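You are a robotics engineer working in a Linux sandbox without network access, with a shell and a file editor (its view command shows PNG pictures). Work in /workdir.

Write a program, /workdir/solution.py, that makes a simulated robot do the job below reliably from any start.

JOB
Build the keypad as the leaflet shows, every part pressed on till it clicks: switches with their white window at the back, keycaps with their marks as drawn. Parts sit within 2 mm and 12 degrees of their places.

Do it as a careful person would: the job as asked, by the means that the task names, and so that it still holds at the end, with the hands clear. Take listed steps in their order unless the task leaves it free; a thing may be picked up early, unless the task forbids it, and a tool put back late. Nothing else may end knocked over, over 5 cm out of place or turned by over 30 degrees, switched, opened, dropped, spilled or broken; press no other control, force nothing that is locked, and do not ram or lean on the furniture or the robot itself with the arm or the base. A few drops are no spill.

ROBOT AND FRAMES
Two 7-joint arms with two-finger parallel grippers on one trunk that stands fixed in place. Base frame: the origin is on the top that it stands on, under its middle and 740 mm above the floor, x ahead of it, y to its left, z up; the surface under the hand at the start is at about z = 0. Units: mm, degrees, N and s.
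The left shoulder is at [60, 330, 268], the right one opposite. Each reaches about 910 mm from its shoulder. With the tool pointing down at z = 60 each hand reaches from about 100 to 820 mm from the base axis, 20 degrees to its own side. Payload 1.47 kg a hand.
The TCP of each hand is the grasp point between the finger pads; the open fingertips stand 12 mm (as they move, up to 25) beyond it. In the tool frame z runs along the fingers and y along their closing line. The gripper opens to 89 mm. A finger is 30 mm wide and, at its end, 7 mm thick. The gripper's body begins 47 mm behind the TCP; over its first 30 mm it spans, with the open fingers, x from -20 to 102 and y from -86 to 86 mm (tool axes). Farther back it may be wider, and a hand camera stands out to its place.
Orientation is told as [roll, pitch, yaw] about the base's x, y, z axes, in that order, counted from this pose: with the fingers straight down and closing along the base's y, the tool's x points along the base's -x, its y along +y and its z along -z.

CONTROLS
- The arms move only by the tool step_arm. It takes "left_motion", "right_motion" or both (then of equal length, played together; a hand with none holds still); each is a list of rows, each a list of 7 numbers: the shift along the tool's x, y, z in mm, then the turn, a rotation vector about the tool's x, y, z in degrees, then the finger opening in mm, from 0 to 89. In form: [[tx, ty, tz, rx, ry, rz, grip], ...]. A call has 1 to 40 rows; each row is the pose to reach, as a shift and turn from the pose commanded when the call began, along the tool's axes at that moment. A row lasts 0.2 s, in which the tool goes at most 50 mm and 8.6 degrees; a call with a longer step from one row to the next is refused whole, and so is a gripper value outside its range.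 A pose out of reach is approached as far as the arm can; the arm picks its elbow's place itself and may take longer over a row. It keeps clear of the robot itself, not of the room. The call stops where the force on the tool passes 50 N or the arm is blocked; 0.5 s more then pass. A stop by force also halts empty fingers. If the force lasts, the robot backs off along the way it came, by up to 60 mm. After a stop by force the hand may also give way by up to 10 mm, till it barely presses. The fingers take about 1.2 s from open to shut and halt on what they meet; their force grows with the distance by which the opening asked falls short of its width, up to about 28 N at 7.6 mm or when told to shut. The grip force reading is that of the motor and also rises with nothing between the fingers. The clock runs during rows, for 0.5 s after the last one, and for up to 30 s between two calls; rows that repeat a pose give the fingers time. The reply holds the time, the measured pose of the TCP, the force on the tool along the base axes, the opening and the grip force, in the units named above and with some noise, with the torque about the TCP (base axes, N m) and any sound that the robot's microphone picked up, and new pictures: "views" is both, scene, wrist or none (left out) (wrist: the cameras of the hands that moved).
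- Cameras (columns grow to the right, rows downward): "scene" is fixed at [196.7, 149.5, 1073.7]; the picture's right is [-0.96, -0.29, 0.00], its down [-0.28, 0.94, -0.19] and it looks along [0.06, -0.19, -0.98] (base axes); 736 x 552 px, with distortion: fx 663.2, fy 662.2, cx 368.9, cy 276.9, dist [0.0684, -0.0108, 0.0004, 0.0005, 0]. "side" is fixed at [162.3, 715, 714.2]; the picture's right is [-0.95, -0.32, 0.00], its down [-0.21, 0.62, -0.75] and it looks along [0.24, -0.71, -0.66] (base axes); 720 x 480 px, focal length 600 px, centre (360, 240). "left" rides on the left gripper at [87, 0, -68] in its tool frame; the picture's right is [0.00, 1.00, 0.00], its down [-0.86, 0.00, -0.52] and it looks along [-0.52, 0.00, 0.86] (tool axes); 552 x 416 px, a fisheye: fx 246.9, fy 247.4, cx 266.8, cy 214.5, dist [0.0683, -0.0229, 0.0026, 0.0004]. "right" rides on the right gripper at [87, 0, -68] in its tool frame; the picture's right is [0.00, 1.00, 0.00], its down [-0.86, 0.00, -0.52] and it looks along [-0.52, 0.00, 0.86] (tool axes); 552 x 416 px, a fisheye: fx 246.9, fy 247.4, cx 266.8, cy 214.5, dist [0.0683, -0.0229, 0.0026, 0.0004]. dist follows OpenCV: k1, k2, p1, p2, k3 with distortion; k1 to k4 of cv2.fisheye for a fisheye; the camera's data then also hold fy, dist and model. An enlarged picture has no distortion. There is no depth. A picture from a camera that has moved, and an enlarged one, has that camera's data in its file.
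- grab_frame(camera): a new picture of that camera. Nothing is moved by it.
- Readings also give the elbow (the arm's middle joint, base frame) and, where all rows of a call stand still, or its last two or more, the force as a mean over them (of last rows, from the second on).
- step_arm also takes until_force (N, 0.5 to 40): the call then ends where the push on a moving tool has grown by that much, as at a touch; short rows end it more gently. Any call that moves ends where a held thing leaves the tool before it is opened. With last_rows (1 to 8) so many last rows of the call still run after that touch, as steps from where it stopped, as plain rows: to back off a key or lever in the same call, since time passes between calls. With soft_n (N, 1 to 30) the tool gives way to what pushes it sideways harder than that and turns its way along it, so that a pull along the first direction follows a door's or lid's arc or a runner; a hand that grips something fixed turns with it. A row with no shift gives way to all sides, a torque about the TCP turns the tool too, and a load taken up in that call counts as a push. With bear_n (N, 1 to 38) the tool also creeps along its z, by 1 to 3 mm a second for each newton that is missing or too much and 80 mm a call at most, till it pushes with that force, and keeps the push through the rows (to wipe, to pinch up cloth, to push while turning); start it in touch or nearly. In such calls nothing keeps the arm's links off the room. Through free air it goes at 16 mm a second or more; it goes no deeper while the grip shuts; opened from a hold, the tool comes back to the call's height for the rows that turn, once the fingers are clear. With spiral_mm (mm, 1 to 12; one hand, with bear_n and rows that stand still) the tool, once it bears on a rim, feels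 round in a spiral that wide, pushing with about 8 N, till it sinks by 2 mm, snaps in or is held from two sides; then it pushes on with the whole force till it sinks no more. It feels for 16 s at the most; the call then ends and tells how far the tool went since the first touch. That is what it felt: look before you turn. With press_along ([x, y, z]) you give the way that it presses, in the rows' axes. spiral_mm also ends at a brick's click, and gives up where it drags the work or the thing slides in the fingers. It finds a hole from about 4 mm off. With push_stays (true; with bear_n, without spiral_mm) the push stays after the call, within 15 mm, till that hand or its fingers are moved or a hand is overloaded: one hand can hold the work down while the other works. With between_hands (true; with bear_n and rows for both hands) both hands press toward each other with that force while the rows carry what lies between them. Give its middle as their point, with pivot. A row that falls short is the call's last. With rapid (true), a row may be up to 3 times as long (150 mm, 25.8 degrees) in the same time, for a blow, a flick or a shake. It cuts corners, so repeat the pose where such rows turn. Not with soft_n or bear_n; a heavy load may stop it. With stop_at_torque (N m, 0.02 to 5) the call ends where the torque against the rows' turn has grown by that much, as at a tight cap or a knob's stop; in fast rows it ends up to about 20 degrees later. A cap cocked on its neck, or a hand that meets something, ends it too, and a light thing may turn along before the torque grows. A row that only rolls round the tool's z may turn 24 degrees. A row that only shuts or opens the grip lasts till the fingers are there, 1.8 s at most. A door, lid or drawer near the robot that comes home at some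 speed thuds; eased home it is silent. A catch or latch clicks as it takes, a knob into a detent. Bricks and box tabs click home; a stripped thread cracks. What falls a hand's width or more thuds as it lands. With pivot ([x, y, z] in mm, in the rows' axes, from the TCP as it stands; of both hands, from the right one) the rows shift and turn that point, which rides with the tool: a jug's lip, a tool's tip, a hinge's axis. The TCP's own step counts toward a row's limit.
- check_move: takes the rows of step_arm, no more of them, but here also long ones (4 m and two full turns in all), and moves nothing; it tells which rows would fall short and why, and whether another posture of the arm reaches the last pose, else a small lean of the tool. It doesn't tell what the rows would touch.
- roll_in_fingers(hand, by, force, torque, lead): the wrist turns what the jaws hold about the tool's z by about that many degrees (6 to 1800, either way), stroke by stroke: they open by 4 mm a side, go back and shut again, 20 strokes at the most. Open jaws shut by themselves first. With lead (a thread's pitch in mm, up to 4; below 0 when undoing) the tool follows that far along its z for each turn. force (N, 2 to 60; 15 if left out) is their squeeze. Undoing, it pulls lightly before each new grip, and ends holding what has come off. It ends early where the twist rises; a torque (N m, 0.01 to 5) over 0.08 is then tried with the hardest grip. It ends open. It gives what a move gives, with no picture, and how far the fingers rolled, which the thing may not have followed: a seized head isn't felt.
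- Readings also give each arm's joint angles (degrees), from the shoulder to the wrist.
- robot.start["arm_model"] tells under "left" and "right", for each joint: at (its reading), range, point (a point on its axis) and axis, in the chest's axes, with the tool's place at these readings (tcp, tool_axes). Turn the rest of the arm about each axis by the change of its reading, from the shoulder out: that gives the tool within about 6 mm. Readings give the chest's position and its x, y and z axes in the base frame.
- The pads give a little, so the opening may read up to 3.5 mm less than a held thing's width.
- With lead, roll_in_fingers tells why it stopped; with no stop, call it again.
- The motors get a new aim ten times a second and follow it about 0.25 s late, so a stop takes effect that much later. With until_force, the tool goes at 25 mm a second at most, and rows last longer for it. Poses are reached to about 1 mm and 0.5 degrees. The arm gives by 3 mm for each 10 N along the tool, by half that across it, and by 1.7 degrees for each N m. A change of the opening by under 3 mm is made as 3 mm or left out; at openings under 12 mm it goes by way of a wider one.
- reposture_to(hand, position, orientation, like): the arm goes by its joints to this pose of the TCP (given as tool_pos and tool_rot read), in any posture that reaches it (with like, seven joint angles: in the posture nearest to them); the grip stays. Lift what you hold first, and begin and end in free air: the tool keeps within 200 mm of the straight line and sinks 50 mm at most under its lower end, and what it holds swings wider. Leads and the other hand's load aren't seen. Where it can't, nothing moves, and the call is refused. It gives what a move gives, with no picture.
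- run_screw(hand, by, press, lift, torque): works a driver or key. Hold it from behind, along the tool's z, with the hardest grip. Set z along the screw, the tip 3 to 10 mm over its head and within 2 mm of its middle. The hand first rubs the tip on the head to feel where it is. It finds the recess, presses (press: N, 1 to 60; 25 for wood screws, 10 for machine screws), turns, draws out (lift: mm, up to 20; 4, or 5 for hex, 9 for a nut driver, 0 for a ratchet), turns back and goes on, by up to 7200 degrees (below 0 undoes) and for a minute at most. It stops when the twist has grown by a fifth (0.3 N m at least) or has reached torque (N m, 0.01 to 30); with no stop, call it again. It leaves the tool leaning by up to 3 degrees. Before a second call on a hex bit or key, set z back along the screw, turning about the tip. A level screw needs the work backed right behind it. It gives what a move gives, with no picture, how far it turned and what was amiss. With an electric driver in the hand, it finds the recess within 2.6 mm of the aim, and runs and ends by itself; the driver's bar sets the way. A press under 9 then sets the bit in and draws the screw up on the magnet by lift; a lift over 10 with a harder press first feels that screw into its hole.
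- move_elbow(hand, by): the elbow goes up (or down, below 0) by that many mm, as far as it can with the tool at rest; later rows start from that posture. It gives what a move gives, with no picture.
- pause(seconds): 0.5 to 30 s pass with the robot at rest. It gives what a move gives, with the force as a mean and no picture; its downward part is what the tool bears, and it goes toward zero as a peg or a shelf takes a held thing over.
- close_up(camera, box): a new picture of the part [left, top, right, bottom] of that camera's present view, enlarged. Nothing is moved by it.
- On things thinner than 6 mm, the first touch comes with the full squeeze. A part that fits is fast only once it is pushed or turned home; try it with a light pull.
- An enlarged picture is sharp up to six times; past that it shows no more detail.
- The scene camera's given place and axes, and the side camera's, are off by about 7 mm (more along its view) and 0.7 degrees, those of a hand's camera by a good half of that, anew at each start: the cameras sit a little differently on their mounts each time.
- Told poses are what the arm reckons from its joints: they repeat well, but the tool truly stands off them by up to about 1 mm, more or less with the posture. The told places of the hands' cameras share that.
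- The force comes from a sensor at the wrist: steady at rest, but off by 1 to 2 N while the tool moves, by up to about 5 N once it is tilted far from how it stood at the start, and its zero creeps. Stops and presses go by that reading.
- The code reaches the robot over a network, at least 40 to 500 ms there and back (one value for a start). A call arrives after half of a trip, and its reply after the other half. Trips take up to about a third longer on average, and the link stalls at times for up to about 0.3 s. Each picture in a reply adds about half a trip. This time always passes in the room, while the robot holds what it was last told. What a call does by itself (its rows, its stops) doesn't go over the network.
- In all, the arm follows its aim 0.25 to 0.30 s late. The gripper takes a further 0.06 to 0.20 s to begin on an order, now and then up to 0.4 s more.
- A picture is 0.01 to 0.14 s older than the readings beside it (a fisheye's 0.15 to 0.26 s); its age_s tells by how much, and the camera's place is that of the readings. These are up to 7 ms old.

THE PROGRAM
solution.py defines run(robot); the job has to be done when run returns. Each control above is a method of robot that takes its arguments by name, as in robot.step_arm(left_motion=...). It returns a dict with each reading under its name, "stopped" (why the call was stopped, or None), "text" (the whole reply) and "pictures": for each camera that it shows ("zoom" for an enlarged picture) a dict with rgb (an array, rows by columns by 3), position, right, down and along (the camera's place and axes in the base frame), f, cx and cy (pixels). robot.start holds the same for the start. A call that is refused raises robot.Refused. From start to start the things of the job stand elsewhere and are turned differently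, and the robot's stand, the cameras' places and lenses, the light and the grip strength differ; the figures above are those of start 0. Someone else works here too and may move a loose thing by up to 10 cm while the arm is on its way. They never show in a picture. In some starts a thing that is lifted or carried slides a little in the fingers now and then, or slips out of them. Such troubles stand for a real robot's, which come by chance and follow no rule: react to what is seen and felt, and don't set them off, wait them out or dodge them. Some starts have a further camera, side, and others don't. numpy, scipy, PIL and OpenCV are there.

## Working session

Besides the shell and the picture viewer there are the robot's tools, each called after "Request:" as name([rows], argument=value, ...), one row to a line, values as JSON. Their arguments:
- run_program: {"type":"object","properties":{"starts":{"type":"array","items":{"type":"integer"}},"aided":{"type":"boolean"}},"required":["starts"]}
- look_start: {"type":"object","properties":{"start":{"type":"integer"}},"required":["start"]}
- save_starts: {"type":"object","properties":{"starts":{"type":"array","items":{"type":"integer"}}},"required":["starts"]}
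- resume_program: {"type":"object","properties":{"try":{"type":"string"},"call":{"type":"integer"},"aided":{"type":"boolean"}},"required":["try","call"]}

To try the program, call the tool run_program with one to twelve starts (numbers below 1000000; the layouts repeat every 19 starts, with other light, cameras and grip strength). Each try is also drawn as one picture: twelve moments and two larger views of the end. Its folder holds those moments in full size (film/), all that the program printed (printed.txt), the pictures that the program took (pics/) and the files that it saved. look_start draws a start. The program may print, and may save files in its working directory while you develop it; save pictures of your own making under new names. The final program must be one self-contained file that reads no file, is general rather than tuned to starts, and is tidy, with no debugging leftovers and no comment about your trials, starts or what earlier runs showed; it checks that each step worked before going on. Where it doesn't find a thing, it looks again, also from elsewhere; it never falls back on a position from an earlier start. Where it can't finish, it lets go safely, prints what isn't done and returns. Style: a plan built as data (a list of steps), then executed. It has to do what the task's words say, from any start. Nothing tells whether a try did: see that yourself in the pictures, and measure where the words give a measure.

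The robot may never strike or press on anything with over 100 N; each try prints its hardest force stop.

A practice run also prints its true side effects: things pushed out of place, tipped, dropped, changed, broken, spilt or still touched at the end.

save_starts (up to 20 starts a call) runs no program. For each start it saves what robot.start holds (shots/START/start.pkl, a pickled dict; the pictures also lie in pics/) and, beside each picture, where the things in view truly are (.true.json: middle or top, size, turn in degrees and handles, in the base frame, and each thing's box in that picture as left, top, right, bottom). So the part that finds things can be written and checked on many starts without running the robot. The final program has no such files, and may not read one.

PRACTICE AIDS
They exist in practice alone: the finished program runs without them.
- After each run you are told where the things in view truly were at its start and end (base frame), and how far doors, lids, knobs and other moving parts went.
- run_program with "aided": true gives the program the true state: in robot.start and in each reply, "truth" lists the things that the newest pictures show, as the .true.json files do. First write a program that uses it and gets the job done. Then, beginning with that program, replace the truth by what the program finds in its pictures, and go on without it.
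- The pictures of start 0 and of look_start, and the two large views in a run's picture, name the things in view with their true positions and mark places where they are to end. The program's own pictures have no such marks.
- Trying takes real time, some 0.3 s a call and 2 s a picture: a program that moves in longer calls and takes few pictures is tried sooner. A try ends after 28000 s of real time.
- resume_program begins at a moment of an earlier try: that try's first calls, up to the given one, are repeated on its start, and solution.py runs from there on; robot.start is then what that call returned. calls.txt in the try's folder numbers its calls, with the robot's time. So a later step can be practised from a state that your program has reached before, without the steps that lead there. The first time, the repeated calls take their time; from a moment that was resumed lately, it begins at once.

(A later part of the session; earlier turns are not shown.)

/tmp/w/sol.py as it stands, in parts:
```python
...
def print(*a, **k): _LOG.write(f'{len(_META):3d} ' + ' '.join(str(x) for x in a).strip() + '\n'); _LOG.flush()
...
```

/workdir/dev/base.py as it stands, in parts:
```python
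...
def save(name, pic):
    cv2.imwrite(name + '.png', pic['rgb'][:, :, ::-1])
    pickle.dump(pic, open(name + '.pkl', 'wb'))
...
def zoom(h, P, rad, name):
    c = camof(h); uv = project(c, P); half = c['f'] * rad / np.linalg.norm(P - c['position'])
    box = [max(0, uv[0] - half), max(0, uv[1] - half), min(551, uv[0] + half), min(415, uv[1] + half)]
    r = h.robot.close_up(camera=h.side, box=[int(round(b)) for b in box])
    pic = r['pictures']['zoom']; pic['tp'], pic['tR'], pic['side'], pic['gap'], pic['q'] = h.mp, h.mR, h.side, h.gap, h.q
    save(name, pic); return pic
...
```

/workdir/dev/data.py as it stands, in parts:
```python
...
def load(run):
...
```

Request:
run_program(starts=[126,127,128,129,130,132])

```text
start 126: the program ran to its end; ended at 1492 s after 1071 calls; force stops 0; side effects: none; picture: runs/043_start126/film.png
truly, at the start (base frame, mm): keypad case middle [380.0, 27.0, 26.0], turned 99.0 degrees; key switch middle [277.0, 368.0, 8.0], turned -179.0 degrees; key switch middle [285.0, 215.0, 19.0], turned 0.0 degrees; key switch middle [247.0, 140.0, 17.0], turned -56.0 degrees; key switch middle [409.0, 232.0, 17.0], turned 11.0 degrees; key switch middle [355.0, 215.0, 19.0], turned 0.0 degrees; key switch middle [391.0, 168.0, 17.0], turned 87.0 degrees; red keycap middle [340.0, -195.0, 13.0], turned -90.0 degrees; white keycap middle [298.0, -129.0, 13.0], turned 54.0 degrees; blue keycap middle [335.0, -277.0, 13.0], turned -70.0 degrees; yellow keycap middle [196.0, -268.0, 8.0], turned -73.0 degrees; grey keycap middle [340.0, -140.0, 13.0], turned -90.0 degrees; green keycap middle [254.0, -204.0, 13.0], turned 1.0 degrees; knurled knob middle [387.0, -130.0, 16.0], turned -115.0 degrees; knurled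 knob middle [388.0, -281.0, 16.0], turned -71.0 degrees; controller module middle [326.0, 330.0, 14.0], turned -64.0 degrees
truly, at the end (base frame, mm): keypad case middle [379.0, 27.0, 26.0], turned 100.0 degrees; key switch middle [421.0, 21.0, 31.0], turned 100.0 degrees; key switch middle [379.0, 13.0, 31.0], turned 100.0 degrees; key switch middle [428.0, -17.0, 31.0], turned 100.0 degrees; key switch middle [382.0, -5.0, 31.0], turned 101.0 degrees; key switch middle [424.0, 2.0, 31.0], turned 100.0 degrees; key switch middle [385.0, -24.0, 31.0], turned 99.0 degrees; red keycap middle [385.0, -24.0, 42.0], turned 100.0 degrees; white keycap middle [382.0, -5.0, 42.0], turned 100.0 degrees; blue keycap middle [379.0, 13.0, 42.0], turned -80.0 degrees; yellow keycap middle [428.0, -17.0, 42.0], turned 101.0 degrees; grey keycap middle [424.0, 2.0, 42.0], turned 101.0 degrees; green keycap middle [421.0, 21.0, 42.0], turned 100.0 degrees; knurled knob middle [408.0, 56.0, 40.0], turned -123.0 degrees; knurled knob middle [403.0, 86.0, 40.0], turned 32.0 degrees; controller module middle [342.0, 62.0, 39.0], turned 100.0 degrees
Trouble: the right arm was stopped on its way: stopped (right hand): the arm was blocked (forearm on something outside); the commanded pose is now the measured one.
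Trouble: something is in the grey cap's way.
The keypad is built.

start 127: the program ran to its end; ended at 1663 s after 1044 calls; force stops 0; side effects: none; picture: runs/043_start127/film.png
truly, at the start (base frame, mm): keypad case middle [316.0, -57.0, 26.0], turned -76.0 degrees; key switch middle [284.0, 255.0, 17.0], turned 144.0 degrees; key switch middle [285.0, 165.0, 19.0], turned 0.0 degrees; key switch middle [285.0, 115.0, 19.0], turned 0.0 degrees; key switch middle [462.0, 265.0, 17.0], turned -62.0 degrees; key switch middle [355.0, 165.0, 19.0], turned 0.0 degrees; key switch middle [355.0, 115.0, 19.0], turned 0.0 degrees; red keycap middle [340.0, -245.0, 13.0], turned -90.0 degrees; white keycap middle [250.0, -178.0, 13.0], turned 146.0 degrees; blue keycap middle [336.0, -355.0, 13.0], turned -23.0 degrees; yellow keycap middle [251.0, -337.0, 13.0], turned -85.0 degrees; grey keycap middle [397.0, -195.0, 13.0], turned 73.0 degrees; green keycap middle [202.0, -243.0, 10.0], turned 26.0 degrees; knurled knob middle [450.0, 56.0, 16.0], turned 90.0 degrees; knurled knob middle [500.0, -325.0, 16.0], turned -10.0 degrees; controller module middle [413.0, 285.0, 13.0], turned 78.0 degrees
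truly, at the end (base frame, mm): keypad case middle [317.0, -57.0, 26.0], turned -76.0 degrees; key switch middle [274.0, -54.0, 31.0], turned -76.0 degrees; key switch middle [311.0, -25.0, 31.0], turned -76.0 degrees; key switch middle [264.0, -17.0, 31.0], turned -76.0 degrees; key switch middle [306.0, -7.0, 31.0], turned -75.0 degrees; key switch middle [269.0, -36.0, 31.0], turned -76.0 degrees; key switch middle [315.0, -44.0, 31.0], turned -76.0 degrees; red keycap middle [306.0, -7.0, 42.0], turned -76.0 degrees; white keycap middle [311.0, -25.0, 42.0], turned -76.0 degrees; blue keycap middle [315.0, -44.0, 42.0], turned -76.0 degrees; yellow keycap middle [264.0, -17.0, 42.0], turned -76.0 degrees; grey keycap middle [269.0, -36.0, 42.0], turned -76.0 degrees; green keycap middle [274.0, -54.0, 42.0], turned -76.0 degrees; knurled knob middle [297.0, -117.0, 40.0], turned -144.0 degrees; knurled knob middle [289.0, -88.0, 40.0], turned -32.0 degrees; controller module middle [356.0, -89.0, 39.0], turned -76.0 degrees
Trouble: the knob slipped out of the left hand.
The keypad is built.

start 128: the program ran to its end; ended at 1553 s after 1055 calls; force stops 0; side effects: none; picture: runs/043_start128/film.png
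truly, at the start (base frame, mm): keypad case middle [385.0, 30.0, 26.0], turned 18.0 degrees; key switch middle [217.0, 273.0, 17.0], turned -155.0 degrees; key switch middle [275.0, 191.0, 19.0], turned 0.0 degrees; key switch middle [223.0, 59.0, 17.0], turned -17.0 degrees; key switch middle [345.0, 242.0, 19.0], turned 0.0 degrees; key switch middle [345.0, 192.0, 19.0], turned 0.0 degrees; key switch middle [346.0, 142.0, 19.0], turned 0.0 degrees; red keycap middle [397.0, -202.0, 13.0], turned -135.0 degrees; white keycap middle [235.0, -92.0, 13.0], turned 96.0 degrees; blue keycap middle [366.0, -283.0, 13.0], turned 152.0 degrees; yellow keycap middle [274.0, -274.0, 13.0], turned -180.0 degrees; grey keycap middle [333.0, -163.0, 13.0], turned -90.0 degrees; green keycap middle [273.0, -219.0, 13.0], turned -90.0 degrees; knurled knob middle [496.0, -84.0, 16.0], turned -69.0 degrees; knurled knob middle [448.0, -301.0, 16.0], turned -15.0 degrees; controller module middle [445.0, 314.0, 12.0], turned 42.0 degrees
truly, at the end (base frame, mm): keypad case middle [385.0, 30.0, 26.0], turned 18.0 degrees; key switch middle [385.0, -13.0, 31.0], turned 18.0 degrees; key switch middle [367.0, -19.0, 31.0], turned 18.0 degrees; key switch middle [336.0, 16.0, 31.0], turned 19.0 degrees; key switch middle [354.0, 22.0, 31.0], turned 18.0 degrees; key switch middle [372.0, 28.0, 31.0], turned 18.0 degrees; key switch middle [349.0, -24.0, 31.0], turned 18.0 degrees; red keycap middle [336.0, 16.0, 42.0], turned 19.0 degrees; white keycap middle [354.0, 22.0, 42.0], turned 19.0 degrees; blue keycap middle [372.0, 28.0, 42.0], turned 18.0 degrees; yellow keycap middle [349.0, -24.0, 42.0], turned 18.0 degrees; grey keycap middle [367.0, -19.0, 42.0], turned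 19.0 degrees; green keycap middle [385.0, -13.0, 42.0], turned 19.0 degrees; knurled knob middle [418.0, 5.0, 40.0], turned 148.0 degrees; knurled knob middle [447.0, 15.0, 40.0], turned 12.0 degrees; controller module middle [414.0, 72.0, 39.0], turned 18.0 degrees
Trouble: the controller isn't as it was.
The keypad is built.

start 129: the program ran to its end; ended at 1416 s after 987 calls; force stops 0; side effects: none; picture: runs/043_start129/film.png
truly, at the start (base frame, mm): keypad case middle [412.0, -132.0, 26.0], turned -81.0 degrees; key switch middle [246.0, 204.0, 17.0], turned -64.0 degrees; key switch middle [285.0, 115.0, 19.0], turned 0.0 degrees; key switch middle [194.0, 54.0, 9.0], turned -19.0 degrees; key switch middle [407.0, 156.0, 17.0], turned 87.0 degrees; key switch middle [355.0, 115.0, 19.0], turned 0.0 degrees; key switch middle [380.0, 23.0, 17.0], turned 99.0 degrees; red keycap middle [340.0, -295.0, 13.0], turned -90.0 degrees; white keycap middle [171.0, -200.0, 5.0], turned -11.0 degrees; blue keycap middle [311.0, -393.0, 13.0], turned 120.0 degrees; yellow keycap middle [252.0, -374.0, 13.0], turned -85.0 degrees; grey keycap middle [340.0, -240.0, 13.0], turned -90.0 degrees; green keycap middle [203.0, -313.0, 10.0], turned 11.0 degrees; knurled knob middle [504.0, 2.0, 16.0], turned -15.0 degrees; knurled knob middle [472.0, -370.0, 16.0], turned -121.0 degrees; controller module middle [466.0, 227.0, 14.0], turned -111.0 degrees
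truly, at the end (base frame, mm): keypad case middle [411.0, -131.0, 26.0], turned -80.0 degrees; key switch middle [365.0, -107.0, 31.0], turned -81.0 degrees; key switch middle [362.0, -88.0, 31.0], turned -80.0 degrees; key switch middle [411.0, -118.0, 31.0], turned -81.0 degrees; key switch middle [404.0, -81.0, 31.0], turned -80.0 degrees; key switch middle [368.0, -125.0, 31.0], turned -80.0 degrees; key switch middle [408.0, -99.0, 31.0], turned -80.0 degrees; red keycap middle [404.0, -81.0, 42.0], turned -81.0 degrees; white keycap middle [408.0, -99.0, 42.0], turned -80.0 degrees; blue keycap middle [411.0, -118.0, 42.0], turned -80.0 degrees; yellow keycap middle [362.0, -88.0, 42.0], turned -80.0 degrees; grey keycap middle [365.0, -107.0, 42.0], turned -80.0 degrees; green keycap middle [368.0, -125.0, 42.0], turned -81.0 degrees; knurled knob middle [381.0, -161.0, 40.0], turned -164.0 degrees; knurled knob middle [386.0, -190.0, 40.0], turned -120.0 degrees; controller module middle [447.0, -167.0, 39.0], turned -81.0 degrees
The keypad is built.

start 130: the program ran to its end; ended at 1893 s after 1180 calls; force stops 0; side effects: none; picture: runs/043_start130/film.png
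truly, at the start (base frame, mm): keypad case middle [374.0, -63.0, 26.0], turned 44.0 degrees; key switch middle [186.0, 243.0, 9.0], turned -11.0 degrees; key switch middle [285.0, 165.0, 19.0], turned 0.0 degrees; key switch middle [244.0, 127.0, 17.0], turned -153.0 degrees; key switch middle [357.0, 276.0, 17.0], turned -5.0 degrees; key switch middle [397.0, 165.0, 16.0], turned 29.0 degrees; key switch middle [385.0, 105.0, 17.0], turned -89.0 degrees; red keycap middle [340.0, -245.0, 13.0], turned -90.0 degrees; white keycap middle [239.0, -183.0, 13.0], turned 101.0 degrees; blue keycap middle [335.0, -322.0, 13.0], turned -60.0 degrees; yellow keycap middle [189.0, -300.0, 5.0], turned 32.0 degrees; grey keycap middle [340.0, -190.0, 13.0], turned -90.0 degrees; green keycap middle [250.0, -267.0, 13.0], turned 95.0 degrees; knurled knob middle [469.0, -199.0, 16.0], turned 7.0 degrees; knurled knob middle [500.0, -309.0, 16.0], turned -23.0 degrees; controller module middle [468.0, 251.0, 14.0], turned -165.0 degrees
truly, at the end (base frame, mm): keypad case middle [373.0, -61.0, 26.0], turned 46.0 degrees; key switch middle [394.0, -99.0, 31.0], turned 46.0 degrees; key switch middle [363.0, -69.0, 31.0], turned 46.0 degrees; key switch middle [350.0, -82.0, 31.0], turned 46.0 degrees; key switch middle [336.0, -96.0, 31.0], turned 46.0 degrees; key switch middle [381.0, -112.0, 31.0], turned 46.0 degrees; key switch middle [367.0, -126.0, 31.0], turned 46.0 degrees; red keycap middle [336.0, -96.0, 42.0], turned 46.0 degrees; white keycap middle [350.0, -82.0, 42.0], turned 46.0 degrees; blue keycap middle [363.0, -69.0, 42.0], turned 46.0 degrees; yellow keycap middle [367.0, -126.0, 42.0], turned 45.0 degrees; grey keycap middle [381.0, -112.0,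 42.0], turned 46.0 degrees; green keycap middle [394.0, -99.0, 42.0], turned 46.0 degrees; knurled knob middle [414.0, -67.0, 40.0], turned -145.0 degrees; knurled knob middle [435.0, -46.0, 40.0], turned -111.0 degrees; controller module middle [380.0, -11.0, 39.0], turned 46.0 degrees
The keypad is built.

start 132: the program ran to its end; ended at 1340 s after 1014 calls; force stops 0; side effects: none; picture: runs/043_start132/film.png
truly, at the start (base frame, mm): keypad case middle [305.0, 94.0, 26.0], turned 176.0 degrees; key switch middle [250.0, 393.0, 17.0], turned -94.0 degrees; key switch middle [285.0, 316.0, 19.0], turned 0.0 degrees; key switch middle [250.0, 190.0, 17.0], turned 69.0 degrees; key switch middle [388.0, 376.0, 16.0], turned -49.0 degrees; key switch middle [404.0, 326.0, 17.0], turned -57.0 degrees; key switch middle [408.0, 225.0, 17.0], turned 132.0 degrees; red keycap middle [358.0, -79.0, 13.0], turned 61.0 degrees; white keycap middle [247.0, 1.0, 13.0], turned 110.0 degrees; blue keycap middle [358.0, -215.0, 11.0], turned 46.0 degrees; yellow keycap middle [283.0, -187.0, 13.0], turned 29.0 degrees; grey keycap middle [320.0, -60.0, 13.0], turned 149.0 degrees; green keycap middle [166.0, -125.0, 5.0], turned -134.0 degrees; knurled knob middle [472.0, 210.0, 16.0], turned 153.0 degrees; knurled knob middle [502.0, -116.0, 16.0], turned -130.0 degrees; controller module middle [490.0, 412.0, 14.0], turned -125.0 degrees
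truly, at the end (base frame, mm): keypad case middle [305.0, 95.0, 26.0], turned 176.0 degrees; key switch middle [340.0, 134.0, 31.0], turned 176.0 degrees; key switch middle [318.0, 92.0, 31.0], turned 176.0 degrees; key switch middle [337.0, 91.0, 31.0], turned 176.0 degrees; key switch middle [321.0, 135.0, 31.0], turned 176.0 degrees; key switch middle [359.0, 132.0, 31.0], turned 176.0 degrees; key switch middle [356.0, 89.0, 31.0], turned 176.0 degrees; red keycap middle [356.0, 89.0, 42.0], turned 176.0 degrees; white keycap middle [337.0, 91.0, 42.0], turned 176.0 degrees; blue keycap middle [318.0, 92.0, 42.0], turned 176.0 degrees; yellow keycap middle [359.0, 132.0, 42.0], turned 176.0 degrees; grey keycap middle [340.0, 134.0, 42.0], turned 175.0 degrees; green keycap middle [321.0, 135.0, 42.0], turned 175.0 degrees; knurled knob middle [254.0, 133.0, 40.0], turned -3.0 degrees; knurled knob middle [284.0, 131.0, 40.0], turned 123.0 degrees; controller module middle [262.0, 68.0, 39.0], turned 176.0 degrees
The keypad is built.
```

View /workdir/runs/043_start126/film.png

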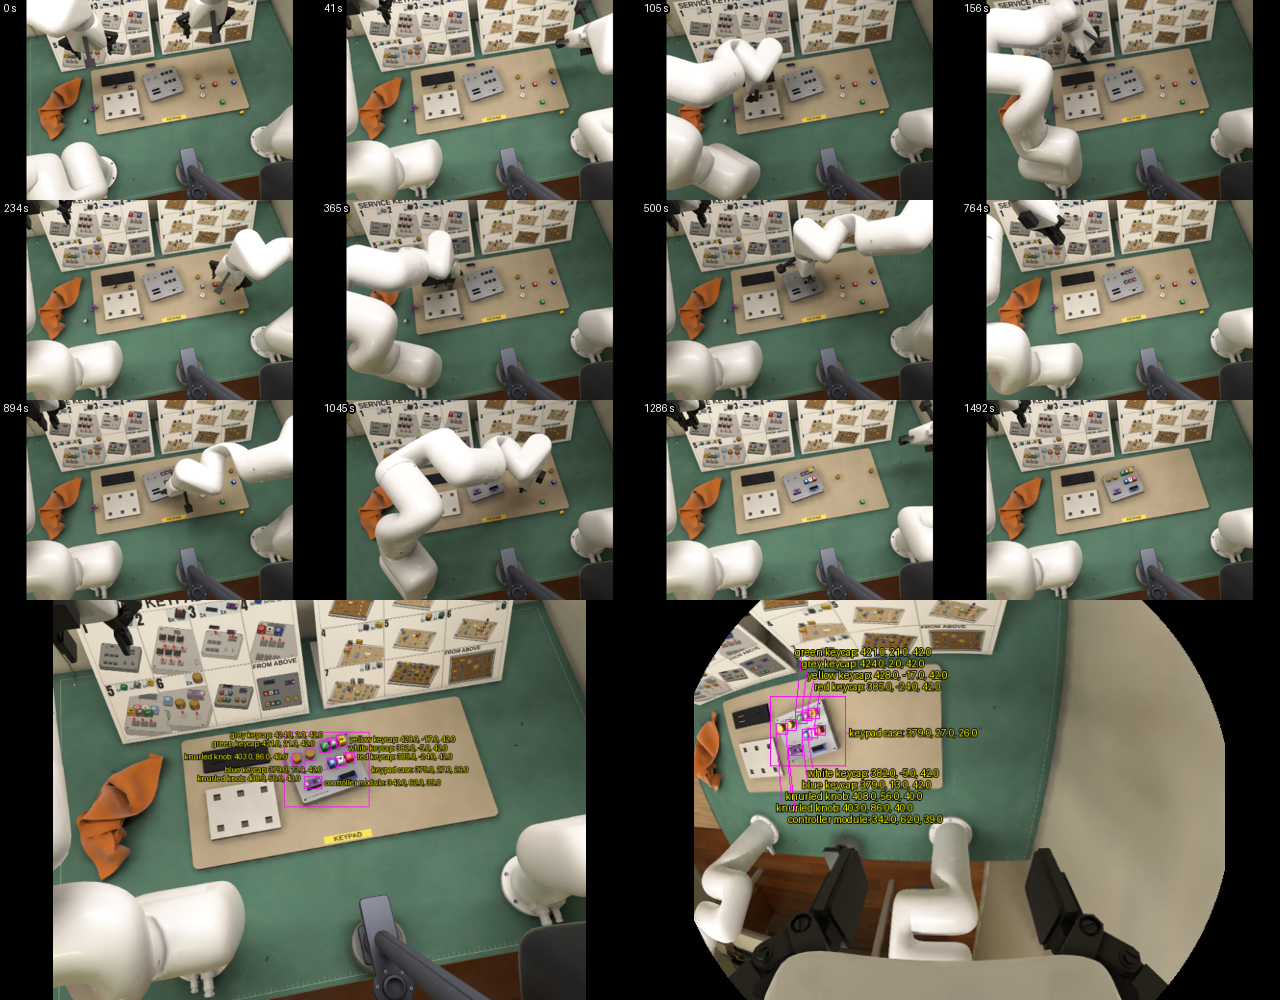

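```bash
cd /workdir; ls runs/043_start126 runs/043_start126/film | head -40; cat runs/043_start126/printed.txt; grep -n -v -E "s (step_arm|close_up|reposture_to)$" runs/043_start126/calls.txt | head; ls runs/043_start126/pics | head -5; ls runs/043_start126/pics | wc -l
```

```text
runs/043_start126:
calls.txt
film
film.png
pics
printed.txt
solution.py

runs/043_start126/film:
00_0s.png
01_41s.png
02_105s.png
03_156s.png
04_234s.png
05_365s.png
06_500s.png
07_764s.png
08_894s.png
09_1045s.png
10_1286s.png
11_1492s.png
Trouble: the right arm was stopped on its way: stopped (right hand): the arm was blocked (forearm on something outside); the commanded pose is now the measured one.
Trouble: something is in the grey cap's way.
The keypad is built.
000_left.json
000_left.png
000_right.json
000_right.png
000_scene.json
480
```

```bash
cd /workdir/runs/043_start126; ls pics | grep zoom.json | sort -n | head -3; python - <<'E'
import json,glob
F=sorted(glob.glob('pics/*zoom.json'),key=lambda f:int(f.split('/')[-1].split('_')[0]))
print(json.load(open(F[0])))
calls=[l.split() for l in open('calls.txt')]
cu=[c for c in calls if c[3]=='close_up']
print(len(cu),len(F))
for k,(c,f) in enumerate(zip(cu,F)):
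    j=json.load(open(f))
    if j['position'][2]>320: print(k+1,c[0],c[1],[round(v) for v in j['position']],round(j['f']))
E
```

```text
006_zoom.json
009_zoom.json
013_zoom.json
{'position': [460.2, 291.2, 348.9], 'right': [0.7038, 0.7104, 0.0], 'down': [0.7095, -0.7028, 0.051], 'along': [0.0363, -0.0358, -0.9987], 'f': 338.2, 'cx': 210.5, 'cy': 457.0, 'age_s': 0.237}
236 236
1 5 12.1 [460, 291, 349] 338
2 8 14.7 [310, 272, 348] 336
3 11 17.0 [289, 202, 348] 340
4 14 19.7 [420, 201, 348] 366
5 17 22.5 [420, 11, 349] 367
6 20 31.1 [290, 11, 349] 341
7 24 38.8 [311, -272, 348] 337
8 27 41.6 [420, -292, 348] 350
9 30 44.2 [420, -172, 348] 367
10 33 47.9 [291, -172, 348] 360
113 490 713.5 [440, 308, 355] 340
114 493 716.5 [290, 288, 355] 337
115 496 719.1 [270, 218, 355] 362
116 499 721.9 [399, 218, 355] 367
117 502 726.2 [399, 28, 355] 366
118 505 729.6 [266, 29, 355] 358
119 509 737.2 [288, -248, 340] 337
120 512 740.0 [397, -267, 340] 349
121 515 742.7 [398, -148, 340] 366
122 518 745.4 [267, -148, 340] 363
123 519 758.7 [484, 332, 545] 1358
197 900 1261.7 [400, 311, 355] 363
198 903 1264.2 [310, 350, 355] 351
199 906 1267.2 [290, 172, 355] 351
200 909 1270.0 [420, 172, 355] 368
201 912 1273.9 [480, 91, 356] 312
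202 915 1276.8 [290, 91, 355] 312
203 919 1283.2 [311, -408, 340] 362
204 922 1285.8 [422, -378, 340] 366
205 925 1289.0 [422, -198, 341] 369
206 928 1291.8 [291, -198, 340] 362
207 929 1305.2 [484, 331, 545] 1140
```

```bash
cd /workdir/runs/043_start126; python - <<'E'
import json,glob
F=sorted(glob.glob('pics/*zoom.json'),key=lambda f:int(f.split('/')[-1].split('_')[0]))
calls=[l.split() for l in open('calls.txt')]
cu=[c for c in calls if c[3]=='close_up']
for k,(c,f) in enumerate(zip(cu,F)):
    j=json.load(open(f))
    if 103<k<114 or 188<k<198: print(k+1,c[0],c[1],[round(v) for v in j['position']],round(j['f']),[round(v,2) for v in j['along']],[round(v,2) for v in j['right']],f)
E
sed -n 466,491p calls.txt | tr '\n' ';'; echo; sed -n 876,901p calls.txt | tr '\n' ';'; cat pics/000_scene.json | head -30 | tr -d '\n '; ls /workdir/shots | tr '\n' ' '
```

```text
105 423 621.0 [438, -79, 136] 1505 [-0.08, 0.51, -0.86] [-0.99, -0.15, -0.0] pics/467_zoom.json
106 424 622.2 [438, -79, 137] 570 [-0.08, 0.51, -0.86] [-0.99, -0.15, -0.0] pics/468_zoom.json
107 440 643.6 [438, -79, 170] 1266 [-0.08, 0.51, -0.86] [-0.99, -0.15, -0.0] pics/484_zoom.json
108 441 643.8 [438, -79, 170] 608 [-0.08, 0.51, -0.86] [-0.99, -0.15, -0.0] pics/485_zoom.json
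109 447 655.7 [279, 371, 171] 1677 [0.0, -0.02, -1.0] [-1.0, -0.03, -0.0] pics/492_zoom.json
110 449 657.0 [279, 367, 165] 1608 [0.0, -0.02, -1.0] [-1.0, -0.03, -0.0] pics/494_zoom.json
111 460 670.0 [279, 347, 217] 1350 [0.0, -0.02, -1.0] [-1.0, -0.03, -0.0] pics/505_zoom.json
112 465 678.1 [449, 95, 174] 1358 [-0.51, -0.86, -0.0] [-0.0, 0.0, 1.0] pics/510_zoom.json
113 490 713.5 [440, 308, 355] 340 [-0.05, 0.0, -1.0] [0.0, -1.0, -0.0] pics/536_zoom.json
114 493 716.5 [290, 288, 355] 337 [-0.05, -0.0, -1.0] [0.01, -1.0, 0.0] pics/539_zoom.json
190 874 1221.4 [343, -32, 182] 642 [0.51, 0.09, -0.86] [-0.18, 0.98, 0.0] pics/931_zoom.json
191 879 1232.4 [391, -60, 178] 1698 [0.01, -0.51, -0.86] [1.0, 0.0, 0.01] pics/936_zoom.json
192 881 1234.0 [341, -60, 142] 1402 [0.01, -0.51, -0.86] [1.0, 0.0, 0.01] pics/938_zoom.json
193 887 1242.0 [342, -62, 184] 1150 [0.0, -0.5, -0.86] [1.0, 0.0, 0.0] pics/944_zoom.json
194 890 1248.3 [445, -83, 182] 407 [-0.13, 0.59, -0.79] [-0.98, -0.2, 0.02] pics/947_zoom.json
195 893 1252.0 [445, -82, 133] 1150 [-0.13, 0.59, -0.8] [-0.98, -0.2, 0.02] pics/950_zoom.json
196 894 1252.7 [445, -82, 133] 471 [-0.13, 0.59, -0.8] [-0.98, -0.2, 0.02] pics/951_zoom.json
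197 900 1261.7 [400, 311, 355] 363 [-0.01, 0.06, -1.0] [-0.98, -0.19, -0.0] pics/957_zoom.json
198 903 1264.2 [310, 350, 355] 351 [-0.01, 0.06, -1.0] [-0.98, -0.19, -0.0] pics/960_zoom.json
466 680.7 s step_arm;467 682.1 s reposture_to;468 683.3 s reposture_to;469 684.5 s reposture_to;470 685.8 s reposture_to;471 687.0 s reposture_to;472 688.2 s reposture_to;473 689.4 s reposture_to;474 690.6 s reposture_to;475 693.7 s reposture_to;476 695.2 s reposture_to;477 696.5 s reposture_to;478 697.9 s reposture_to;479 699.1 s reposture_to;480 700.5 s reposture_to;481 701.9 s reposture_to;482 703.9 s reposture_to;483 706.2 s reposture_to;484 707.5 s reposture_to;485 708.7 s reposture_to;486 710.0 s reposture_to;487 711.2 s reposture_to;488 712.4 s reposture_to;489 713.5 s step_arm;490 713.5 s close_up;491 715.4 s reposture_to;
```

```bash
cd /workdir; cat > solution.py <<'E'
import pickle
def run(robot):
    s = robot.start
    print(s.get('text'))
    out = {k: v for k, v in s.items() if k != 'pictures'}
    for c in ('scene', 'side', 'right', 'left'):
        try: robot.grab_frame(camera=c)
        except Exception as e: print(c, e)
    pickle.dump(out, open('probe.pkl', 'wb'))
E
```

```text
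(no output)
```

Request:
resume_program(try="043_start126", call=475)

```text
start 126: the program ran to its end; ended at 694 s after 4 calls; force stops 0; side effects: power board leaflet is still touched; kp switch is still touched; picture: runs/044_start126/film.png
truly, at the start (base frame, mm): keypad case middle [380.0, 27.0, 26.0], turned 99.0 degrees; key switch middle [277.0, 368.0, 8.0], turned -179.0 degrees; key switch middle [285.0, 215.0, 19.0], turned 0.0 degrees; key switch middle [247.0, 140.0, 17.0], turned -56.0 degrees; key switch middle [409.0, 232.0, 17.0], turned 11.0 degrees; key switch middle [355.0, 215.0, 19.0], turned 0.0 degrees; key switch middle [391.0, 168.0, 17.0], turned 87.0 degrees; red keycap middle [340.0, -195.0, 13.0], turned -90.0 degrees; white keycap middle [298.0, -129.0, 13.0], turned 54.0 degrees; blue keycap middle [335.0, -277.0, 13.0], turned -70.0 degrees; yellow keycap middle [196.0, -268.0, 8.0], turned -73.0 degrees; grey keycap middle [340.0, -140.0, 13.0], turned -90.0 degrees; green keycap middle [254.0, -204.0, 13.0], turned 1.0 degrees; knurled knob middle [387.0, -130.0, 16.0], turned -115.0 degrees; knurled knob middle [388.0, -281.0, 16.0], turned -71.0 degrees; controller module middle [326.0, 330.0, 14.0], turned -64.0 degrees
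truly, at the end (base frame, mm): keypad case middle [380.0, 27.0, 26.0], turned 99.0 degrees; key switch middle [360.0, -1.0, 175.0], turned -170.0 degrees; key switch middle [380.0, 14.0, 31.0], turned 99.0 degrees; key switch middle [429.0, -17.0, 31.0], turned 99.0 degrees; key switch middle [383.0, -5.0, 31.0], turned 99.0 degrees; key switch middle [426.0, 2.0, 31.0], turned 99.0 degrees; key switch middle [386.0, -23.0, 31.0], turned 98.0 degrees; red keycap middle [340.0, -195.0, 13.0], turned -90.0 degrees; white keycap middle [298.0, -129.0, 13.0], turned 54.0 degrees; blue keycap middle [335.0, -277.0, 13.0], turned -70.0 degrees; yellow keycap middle [196.0, -268.0, 8.0], turned -73.0 degrees; grey keycap middle [340.0, -140.0, 13.0], turned -90.0 degrees; green keycap middle [254.0, -204.0, 13.0], turned 1.0 degrees; knurled knob middle [387.0, -130.0, 16.0], turned -115.0 degrees; knurled knob middle [388.0, -281.0, 16.0], turned -71.0 degrees; controller module middle [326.0, 331.0, 14.0], turned -64.0 degrees
time_s: 693.7
left_tool_pos: [360.9, 25.3, 175.0]
left_tool_rot: [90.1, 0.2, -179.9]
left_force: [0.2, -0.3, 0.2]
left_wrist_torque: [0.03, 0.01, -0.04]
left_finger_gap: 13.5
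left_gripper_force: 28.0
left_joint angles: [11.4, 9.9, 0.3, 151.8, 101.3, 86.4, -72.3]
left_elbow: [160.2, 309.0, 548.0]
right_tool_pos: [565.8, -45.4, 119.7]
right_tool_rot: [3.0, 60.0, -111.2]
right_force: [-2.6, 0.2, 0.6]
right_wrist_torque: [0.07, -0.11, -0.12]
right_finger_gap: 19.5
right_gripper_force: 0.1
right_joint angles: [-47.0, 59.4, 63.3, 132.0, -38.3, -11.6, -39.5]
right_elbow: [275.2, -491.0, 396.9]
the right forearm leant on something, up to 49 N
chest position: [0.1, 0.0, 268.0]
chest axes: [[1.0, 0.0, 0.0], [0.0, 1.0, 0.0], [0.0, 0.0, 1.0]]
hardest press of base, trunk or arm so far: 35 N
stops so far: 1
stopped (right hand): the arm was blocked (forearm on something outside); the commanded pose is now the measured one
```

```bash
cd /workdir; cp bak/final_v1.py solution.py; ls runs/044_start126/pics | tail -12
```

```text
523_scene.json
523_scene.png
524_side.json
524_side.png
525_right.json
525_right.png
526_left.json
526_left.png
```

```bash
cd /workdir; python - <<'E'
from PIL import Image
P='runs/044_start126/pics/'
ims=[Image.open(P+n+'.png').convert('RGB') for n in ('523_scene','524_side','525_right','526_left')]
W=Image.new('RGB',(1470,980))
for im,p in zip(ims,[(0,0),(740,0),(0,560),(740,560)]): W.paste(im,p)
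W.save('dev/v.png')
E
```

```text
(no output)
```

View /workdir/dev/v.png

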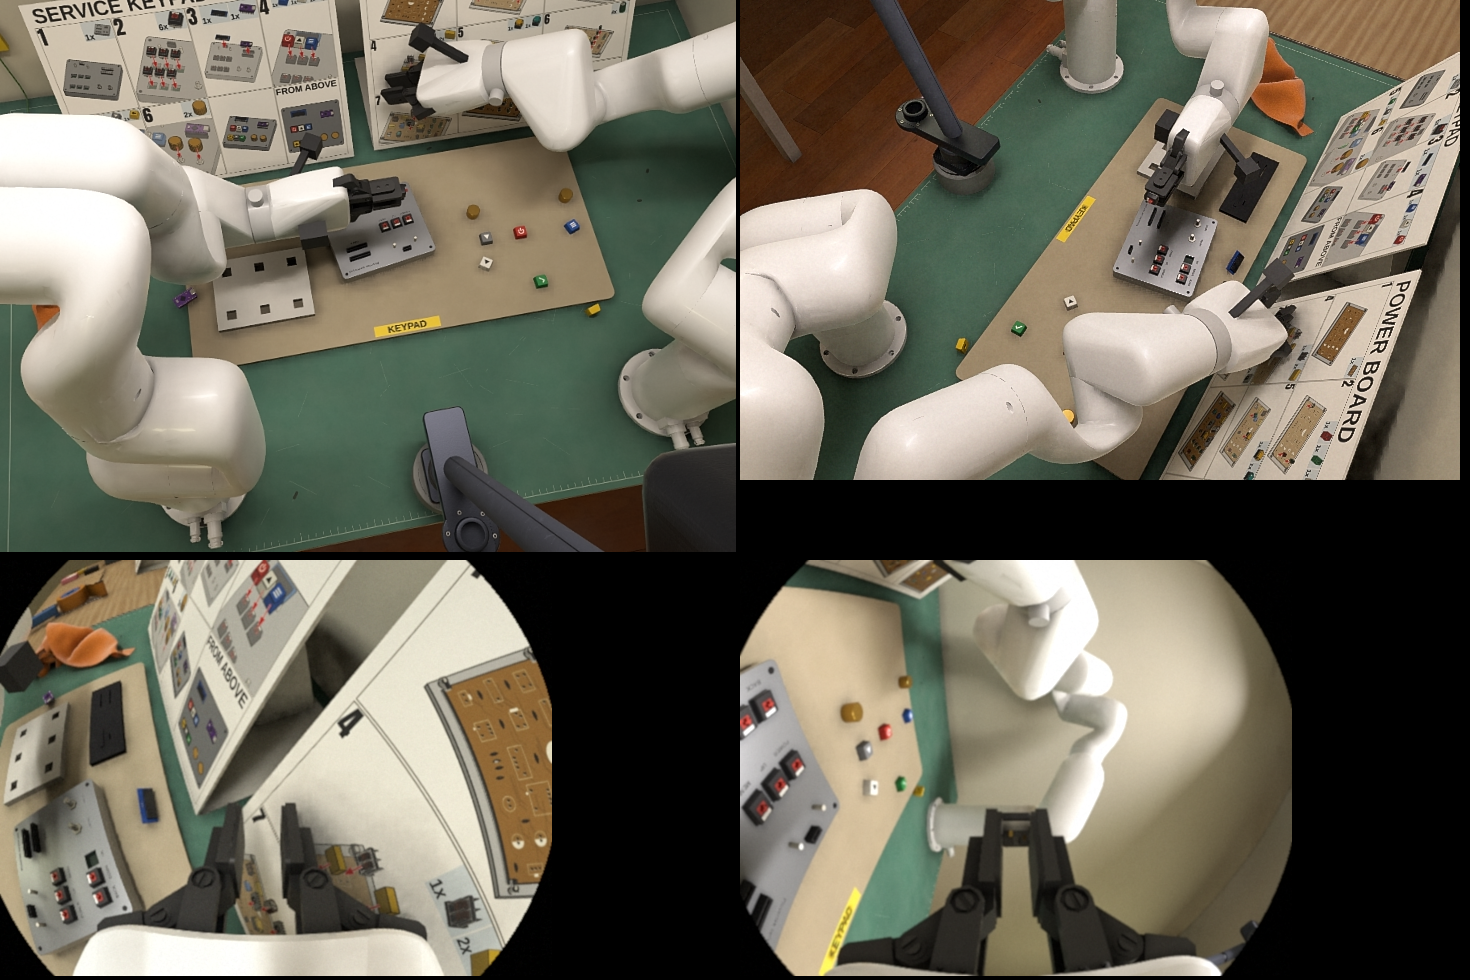

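```bash
cd /workdir; cat src/s8_grips.py
```

```text
from s7_bench import *

# ----------------------------------------------------------------------------------------------
# Choosing how to hold a part. Costs are plain numbers: 0 is ideal, infinity is impossible.
# ----------------------------------------------------------------------------------------------

PLAY = 3.0  # each finger's distance from a part as it comes and goes
DETOUR = 5.0  # the cost of setting a part down, or handing it over, to take it anew
LAST_RESORT = 100.0  # the cost of holding a part with only the very ends of the pads
GRIP = np.dtype([("pose", float, (4, 4)), ("width", float), ("cost", float), ("skew", float), ("way", int)])


def push_line(kind):
    """Where, in a part's own frame, its seat pushes back."""
    return np.array([0, 5.05 if kind == "display" else 0, 0])


def profile(shape, R, cell):
    """The cells of a shape's outline seen along the y axis of R, and how far it reaches each way in each."""
    corners = shape.corners @ R
    x, z = np.meshgrid(*[np.arange(v.min() + cell / 2, v.max(), cell) for v in corners.T[::2]])
    cells, low, high = np.c_[x.ravel(), np.zeros(x.size), z.ravel()] @ R.T, np.inf, -np.inf
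    for solid in shape.solids + shape.details:
        begins, ends = solid.crossing(cells, R[None, :, 1])
        low = np.where(ends > begins, np.minimum(low, begins), low)
        high = np.where(ends > begins, np.maximum(high, ends), high)
    return cells[high > low], np.float32(-low[high > low]), np.float32(high[high > low])


@functools.lru_cache(maxsize=None)
def grips(kind, cell=0.5):
    """All firm grips of a part: the tool's pose in the part's frame, the width between the pads, the cost,
    how askew they would press it into its seat, and a number that those from the same direction share."""
    rows = []
    for way, (yaw, lean) in enumerate(itertools.product((0, 90), range(-165, 181, 15))):
        R = turn(Z, yaw) @ DOWN @ turn(Y, lean)
        cells, *reaches = profile(SHAPES[kind], turn(Z, yaw) @ DOWN, cell)
        x, _, z = (cells @ R).T
        asides = np.arange(-24, 24.1, 3.0 if lean % 90 else 1.5)
        for depth in np.arange(math.floor(z.min()) + 2, z.max() + 3, 1.0 if lean % 180 else 0.5):
            inward = np.minimum(15.9 - np.abs(x - asides[:, None]), depth - z)  # from the plates' rims
            faces = [np.where(inward > 1.0, reach, -99).max(1, keepdims=True) for reach in reaches]
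            touch = (inward > 1.7) & (reaches[0] > faces[0] - 0.5) & (reaches[1] > faces[1] - 0.5)
            bumps = ((inward > -0.6) & ((reaches[0] > faces[0] + 1.5) | (reaches[1] > faces[1] + 1.5))).any(1)
            firm = (touch.sum(1) * cell ** 2 > 7) & ((faces[0] + faces[1])[:, 0] > 5)
            shallow = ~(touch & (inward > 3.2)).any(1)
            for k in np.flatnonzero(firm & ~bumps):
                width, middle = (faces[1] + faces[0])[k, 0], (faces[1] - faces[0])[k, 0] / 2
                hold = 1 + ((touch[k] + 0.1) * np.clip(inward[k] - 2.4, 0, 1)).sum() * cell ** 2
                cost = 2.5 * math.log(1 + 70 / hold) + 0.02 * abs(asides[k]) + LAST_RESORT * shallow[k]
                lever = abs(x[touch[k]].mean() - push_line(kind) @ R[:, 0])
                skew = 0.4 * lever + abs(lean) / 10 if abs(lean) < 20 else np.inf
                rows.append((pose(R, R @ (asides[k], middle, depth - fingertip(width))), width, cost, skew, way))
    return np.array(rows, GRIP)


def rough_grips(part):
    """Grips from above that take a part by its outline, as it lies: good enough to carry it to a freer place."""
    points, rows = part.shape.spots[0], []
    for way, (yaw, lean) in enumerate(itertools.product(range(0, 180, 10), (0, -20, 20))):
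        R = part.pose[:3, :3].T @ turn(Z, yaw) @ DOWN @ turn(Y, lean)
        x, y, z = (points @ R).T
        for aside, short in itertools.product(range(-15, 16, 3), range(-2, 9)):
            middle, depth = part.shape.centre @ R[:, 0] + aside, z.max() - short
            inward = np.minimum(15.9 - np.abs(x - middle), depth - z)
            if (inward > 3).sum() > len(points) / 5:
                low, high = y[inward > 1].min(), y[inward > 1].max()
                ends = [np.c_[x, z][(inward > 2.5) & (np.abs(y - face) < 0.7)][:200] for face in (low, high)]
                askew = np.linalg.norm(ends[0][:, None] - ends[1], axis=-1).min(initial=np.inf) / (high - low)
                if askew < 0.8 and np.abs(y[inward > -0.6] - (low + high) / 2).max() < (high - low) / 2 + 1.5:
                    rows.append((pose(R, R @ (middle, (low + high) / 2, depth - fingertip(high - low))), high - low,
                                 8 * askew + 0.1 * abs(aside) + 0.2 * short, np.inf, way))
    return np.array(rows, GRIP)


def crowding(holds, widths, T, boxes, steepest=50, least=0.45):
    """The cost of the fingers' nearness to the boxes, for these holds of a part at T."""
    tools, cost = T @ holds, np.full(len(holds), np.inf)
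    fine = -tools[:, 2, 2] > math.cos(math.radians(steepest))
    points = np.concatenate([finger_points(widths[fine]), finger_points(widths[fine] + 2 * PLAY)], 1)
    room = clearance(boxes, placed(tools[fine], points), most=2.0)
    near = [box.edge_points(T[:3, 3], 48) for box in boxes if box.distances(T[:3, 3:]) < 48]
    free = tools[fine][room > least]
    edges = (np.vstack([np.zeros((0, 3)), *near]) - free[:, None, :3, 3]) @ free[:, :3, :3]
    room[room > least] = np.minimum(room[room > least], finger_room(edges, widths[fine][room > least], PLAY))
    leaning = 4 * (1 + tools[fine, 2, 2]) if steepest < 180 else 0
    cost[fine] = np.where(room > least, (2 - room) ** 2, np.inf) + leaning
    return cost


def standing(kind):
    """A part's pose when it stands upright on the mat, at the origin."""
    return pose(p=Z * (MAT_TOP - SHAPES[kind].corners[:, 2].min()))


def onward_costs(bench, part, seats, choices):
    """For each of these grips, the cost of fitting the part with it, and of standing it on the mat."""
    fitting, plumb = np.full(len(choices), np.inf), np.isfinite(choices["skew"])
    fitting[plumb] = choices["skew"][plumb] + np.min(
        [crowding(choices["pose"][plumb], choices["width"][plumb], seat, bench.things(part)) for seat in seats], 0)
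    mat = span((-99, 99), (-99, 99), (0, MAT_TOP))
    return fitting, DETOUR + crowding(choices["pose"], choices["width"], standing(part.kind), [mat])


def handing_costs(choices, onward):
    """For each grip, the cost of the best one that leaves the part to another hand, from above."""
    heights = placed(choices["pose"], finger_points(choices["width"]))[..., 2]
    order = np.argsort(-heights.min(1))
    best = np.r_[np.inf, np.minimum.accumulate((choices["cost"] + onward)[order])]
    return best[np.searchsorted(-heights.min(1)[order], -heights.max(1) - 0.7)] + DETOUR - 2


def best_of_each_way(choices, costs):
    order = np.argsort(costs)[:np.isfinite(costs).sum()]
    firsts = np.sort(np.unique(choices["way"][order], return_index=True)[1])
    return [(costs[k], choices[k]) for k in order[firsts]]


def effort(arm, T, width, beside=REST):
    """The cost for an arm of having its tool at T, and its posture for that."""
    balls = hand_balls(width + 2 * PLAY)
    clear = clearance(arm.room.things(), apply(T, balls[:, :3]), balls[:, 3], 10) > 2
    joints = arm.posture_for(T, width + 2 * PLAY, beside=beside) if clear else None
    return (np.inf if joints is None else arm.linkage.awkwardness(joints) / 25 + DETOUR * arm.misgivings(T)), joints


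def handiest(arms, T):
    """The arm, tool pose and posture that most easily bring shut fingers to T, either way round; or None."""
    choices = [(*effort(arm, goal, 0), arm, goal) for arm in arms for goal in (T, T @ HALF_TURN)]
    _, joints, arm, goal = min(choices, key=lambda choice: choice[0] + choice[2].parked)
    return None if joints is None else (arm, goal, joints)


@dataclass
class Grasp:
    cost: float
    arm: Arm
    part: Part
    hold: np.ndarray  # the tool's pose in the part's frame
    width: float
    joints: np.ndarray
    firm: bool = True  # whether the pads lie flat on the part, so that it stays as it is


def resting(bench, part):
    """The part's pose, with a small error in height taken out so that it touches what it lies on."""
    gap = clearance(bench.walls()[:1] + bench.things(part), apply(part.pose, part.shape.corners))
    return shifted(part.pose, -Z * gap) if abs(gap) < 2.5 else part.pose


def standing_places(bench, kind, count):
    """Upright poses on the mat with room all round, where both arms reach."""
    spots = apply(bench.fixtures[MAT], np.mgrid[-120:121:15, -285:286:15, 5:6].reshape(3, -1).T)
    room = clearance(bench.things()[1:], spots[:, None], most=55)
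    order = np.argsort(np.abs(spots[:, :2] - (350, 0)).sum(1) - 15 * room)
    return [flat_pose(*spots[k, :2], 0, yaw) @ standing(kind) for k in order[:4 * count:4] for yaw in range(0, 360, 45)]


def picking_costs(bench, part, choices):
    """The cost of each of these grips where the part lies; more for those like one that has failed."""
    holds, boxes = choices["pose"], bench.walls() + bench.things(part)
    costs = choices["cost"] + crowding(holds, choices["width"], resting(bench, part), boxes)
    for failed in inv(part.pose) @ np.reshape(bench.failed_grips, (-1, 4, 4)):
        alike = (np.abs(holds[:, :3, 1] @ failed[:3, 1]) > 0.9) & (holds[:, :3, 2] @ failed[:3, 2] > 0.98)
        costs += DETOUR * alike * np.exp(-np.linalg.norm(holds[:, :3, 3] - failed[:3, 3], axis=1) ** 2 / 72)
    return costs


def easiest(arms, options, firm=True):
    """The best grasp of the options, each a cost, a part, a grip and the poses that the part may go to; or None."""
    best = Grasp(np.inf, *[None] * 5)
    for cost, part, grip, goals in sorted(options, key=lambda option: option[0]):
        for arm, hold in itertools.product(arms, (grip["pose"], grip["pose"] @ HALF_TURN)):
            total = cost + 0.5 * arm.parked
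            if total < best.cost:
                extra, joints = effort(arm, part.pose @ hold, grip["width"])
                if total + extra < best.cost:
                    extra += min([effort(arm, goal @ hold, grip["width"])[0] for goal in goals], default=0)
                if total + extra < best.cost:
                    best = Grasp(total + extra, arm, part, hold, grip["width"], joints, firm)
    return best if best.arm else None


def plan_pick(bench, arms, parts, seats):
    """The best way to pick up one of the parts on its way to one of the seats, or None."""
    kind, options = parts[0].kind, []
    choices = grips(kind)
    fitting, setting = onward_costs(bench, parts[0], seats, choices)
    routes = [(fitting, seats), (setting, standing_places(bench, kind, 1)),
              (np.minimum(handing_costs(choices, np.minimum(fitting, setting)), 5 * DETOUR), [])]
    for part in parts:
        if kind == "knob":
            part.pose = part.pose @ pose(turn(Z, math.degrees(math.atan2(part.pose[2, 1], part.pose[2, 0]))))
        here = picking_costs(bench, part, choices)
        options += [(cost, part, grip, goals) for onward, goals in routes
                    for cost, grip in best_of_each_way(choices, here + onward)]
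    return easiest(arms, options)


def plan_clearing(bench, arms, part):
    """A rough grasp of a part that is hemmed in, or else of a neighbour that hems it in; or None."""
    for other in sorted(bench.loose, key=lambda other: np.linalg.norm(other.centre - part.centre)):
        if np.linalg.norm(other.centre - part.centre) < part.shape.radius + other.shape.radius + 20:
            choices = rough_grips(other)
            best = best_of_each_way(choices, picking_costs(bench, other, choices))
            grasp = easiest(arms, [(cost, other, grip, []) for cost, grip in best], firm=False)
            if grasp:
                return grasp
    return None


def plan_nudge(bench, arms, part):
    """The arm, tool pose and posture from which shut fingers push a part to a freer place, and the shift; or None."""
    corners, options = apply(part.pose, part.shape.corners), []
    bottom, distances = corners[:, 2].min(), np.arange(0, 76, 3.0)
    boxes = [box for box in bench.walls() + bench.things(part) if box.high[2] > bottom + 2]
    for heading in range(0, 360, 10):
        way = turn(Z, heading) @ X
        shifts = distances[:, None, None] * way
        level = np.array([bench.level_at(part.centre + shift[0]) for shift in shifts]) == bench.level_at(part.centre)
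        passable = level & (clearance(boxes, corners + shifts) > -2)
        gains = clearance(boxes, part.centre + shifts, most=35) - 0.1 * distances
        behind = (part.centre - way * (18 + ((part.centre - corners) @ way).max())) * (1, 1, 0)
        for roll, height in itertools.product((0, 90), np.arange(2, min(9, np.ptp(corners[:, 2]) - 2), 2)):
            T = pose(turn(Z, heading + roll) @ DOWN, behind + Z * (bottom + height + fingertip(0)))
            free = passable & (clearance(boxes, apply(T, finger_points(0)) + shifts) > 1)
            k = np.where(np.cumprod(free), gains, -np.inf).argmax()
            if gains[k] > gains[0] + 3:
                options.append((0.3 * height - gains[k], T, shifts[k, 0]))
    for _, T, shift in sorted(options, key=lambda option: option[0])[:12]:
        found = handiest(arms, T)
        if found:
            return *found, shift
    return None


def plan_placing(arm, places):
    """Of these poses for the part in hand, the one that is easiest to reach, and the posture; or None."""
    hold, best = inv(arm.held.pose), (np.inf, None)
    for place in places:
        cost = crowding(hold[None], np.array([arm.gap]), place, arm.room.things(), 62, -0.3)[0]
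        if cost < best[0]:
            extra, joints = effort(arm, place @ hold, arm.gap)
            best = min(best, (cost + extra, (place, joints)), key=lambda choice: choice[0])
    return best[1]


def plan_handover(bench, giver, seats):
    """Where the giver is to hold its part out, in which posture, and how the other hand takes it; or None."""
    kind, taker, given = giver.held.kind, giver.other, inv(giver.held.pose)
    choices = grips(kind)
    fingers = boxes_of(finger_solids(giver.gap + 2 * PLAY) + finger_solids(giver.gap), given)
    here = choices["cost"] + 0.5 * crowding(choices["pose"], choices["width"], pose(), fingers, 180)
    routes = zip(onward_costs(bench, giver.held, seats, choices), (seats, standing_places(bench, kind, 1)))
    options = [(cost, grip, goals) for onward, goals in routes
               for cost, grip in best_of_each_way(choices, here + onward)]
    inward = -np.sign(taker.linkage.shoulder[1]) * Y
    attitudes = [turn(Z, swing) @ frames(inward * math.cos(dip) - Z * math.sin(dip), X)[:, [1, 2, 0]] @ turn(Z, roll)
                 for dip in np.radians([0, 20, 45, 70]) for swing in (0, -25, 25) for roll in range(0, 360, 45)]
    for _, grip, goals in sorted(options, key=lambda option: option[0])[:6]:
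        best = np.inf, None
        for hold in grip["pose"], grip["pose"] @ HALF_TURN:
            onward = min(effort(taker, goal @ hold, grip["width"])[0] for goal in goals)
            for R in attitudes if onward < best[0] else []:
                T = pose(R) @ inv(hold)
                T[:3, 3] = 360, 0, 175
                ahead = (T @ given)[:3, 2]
                if ahead[2] < 0.1 and ahead @ inward < 0.1:
                    cost, joints = effort(giver, T @ given, giver.gap)
                    if onward + cost < best[0]:
                        extra, other = effort(taker, T @ hold, grip["width"], joints)
                        if onward + cost + extra < best[0]:
                            grasp = Grasp(cost + extra, taker, Part(kind, T), hold, grip["width"], other)
                            best = onward + cost + extra, (T @ given, joints, grasp)
        if best[1]:
            return best[1]
    return None
```

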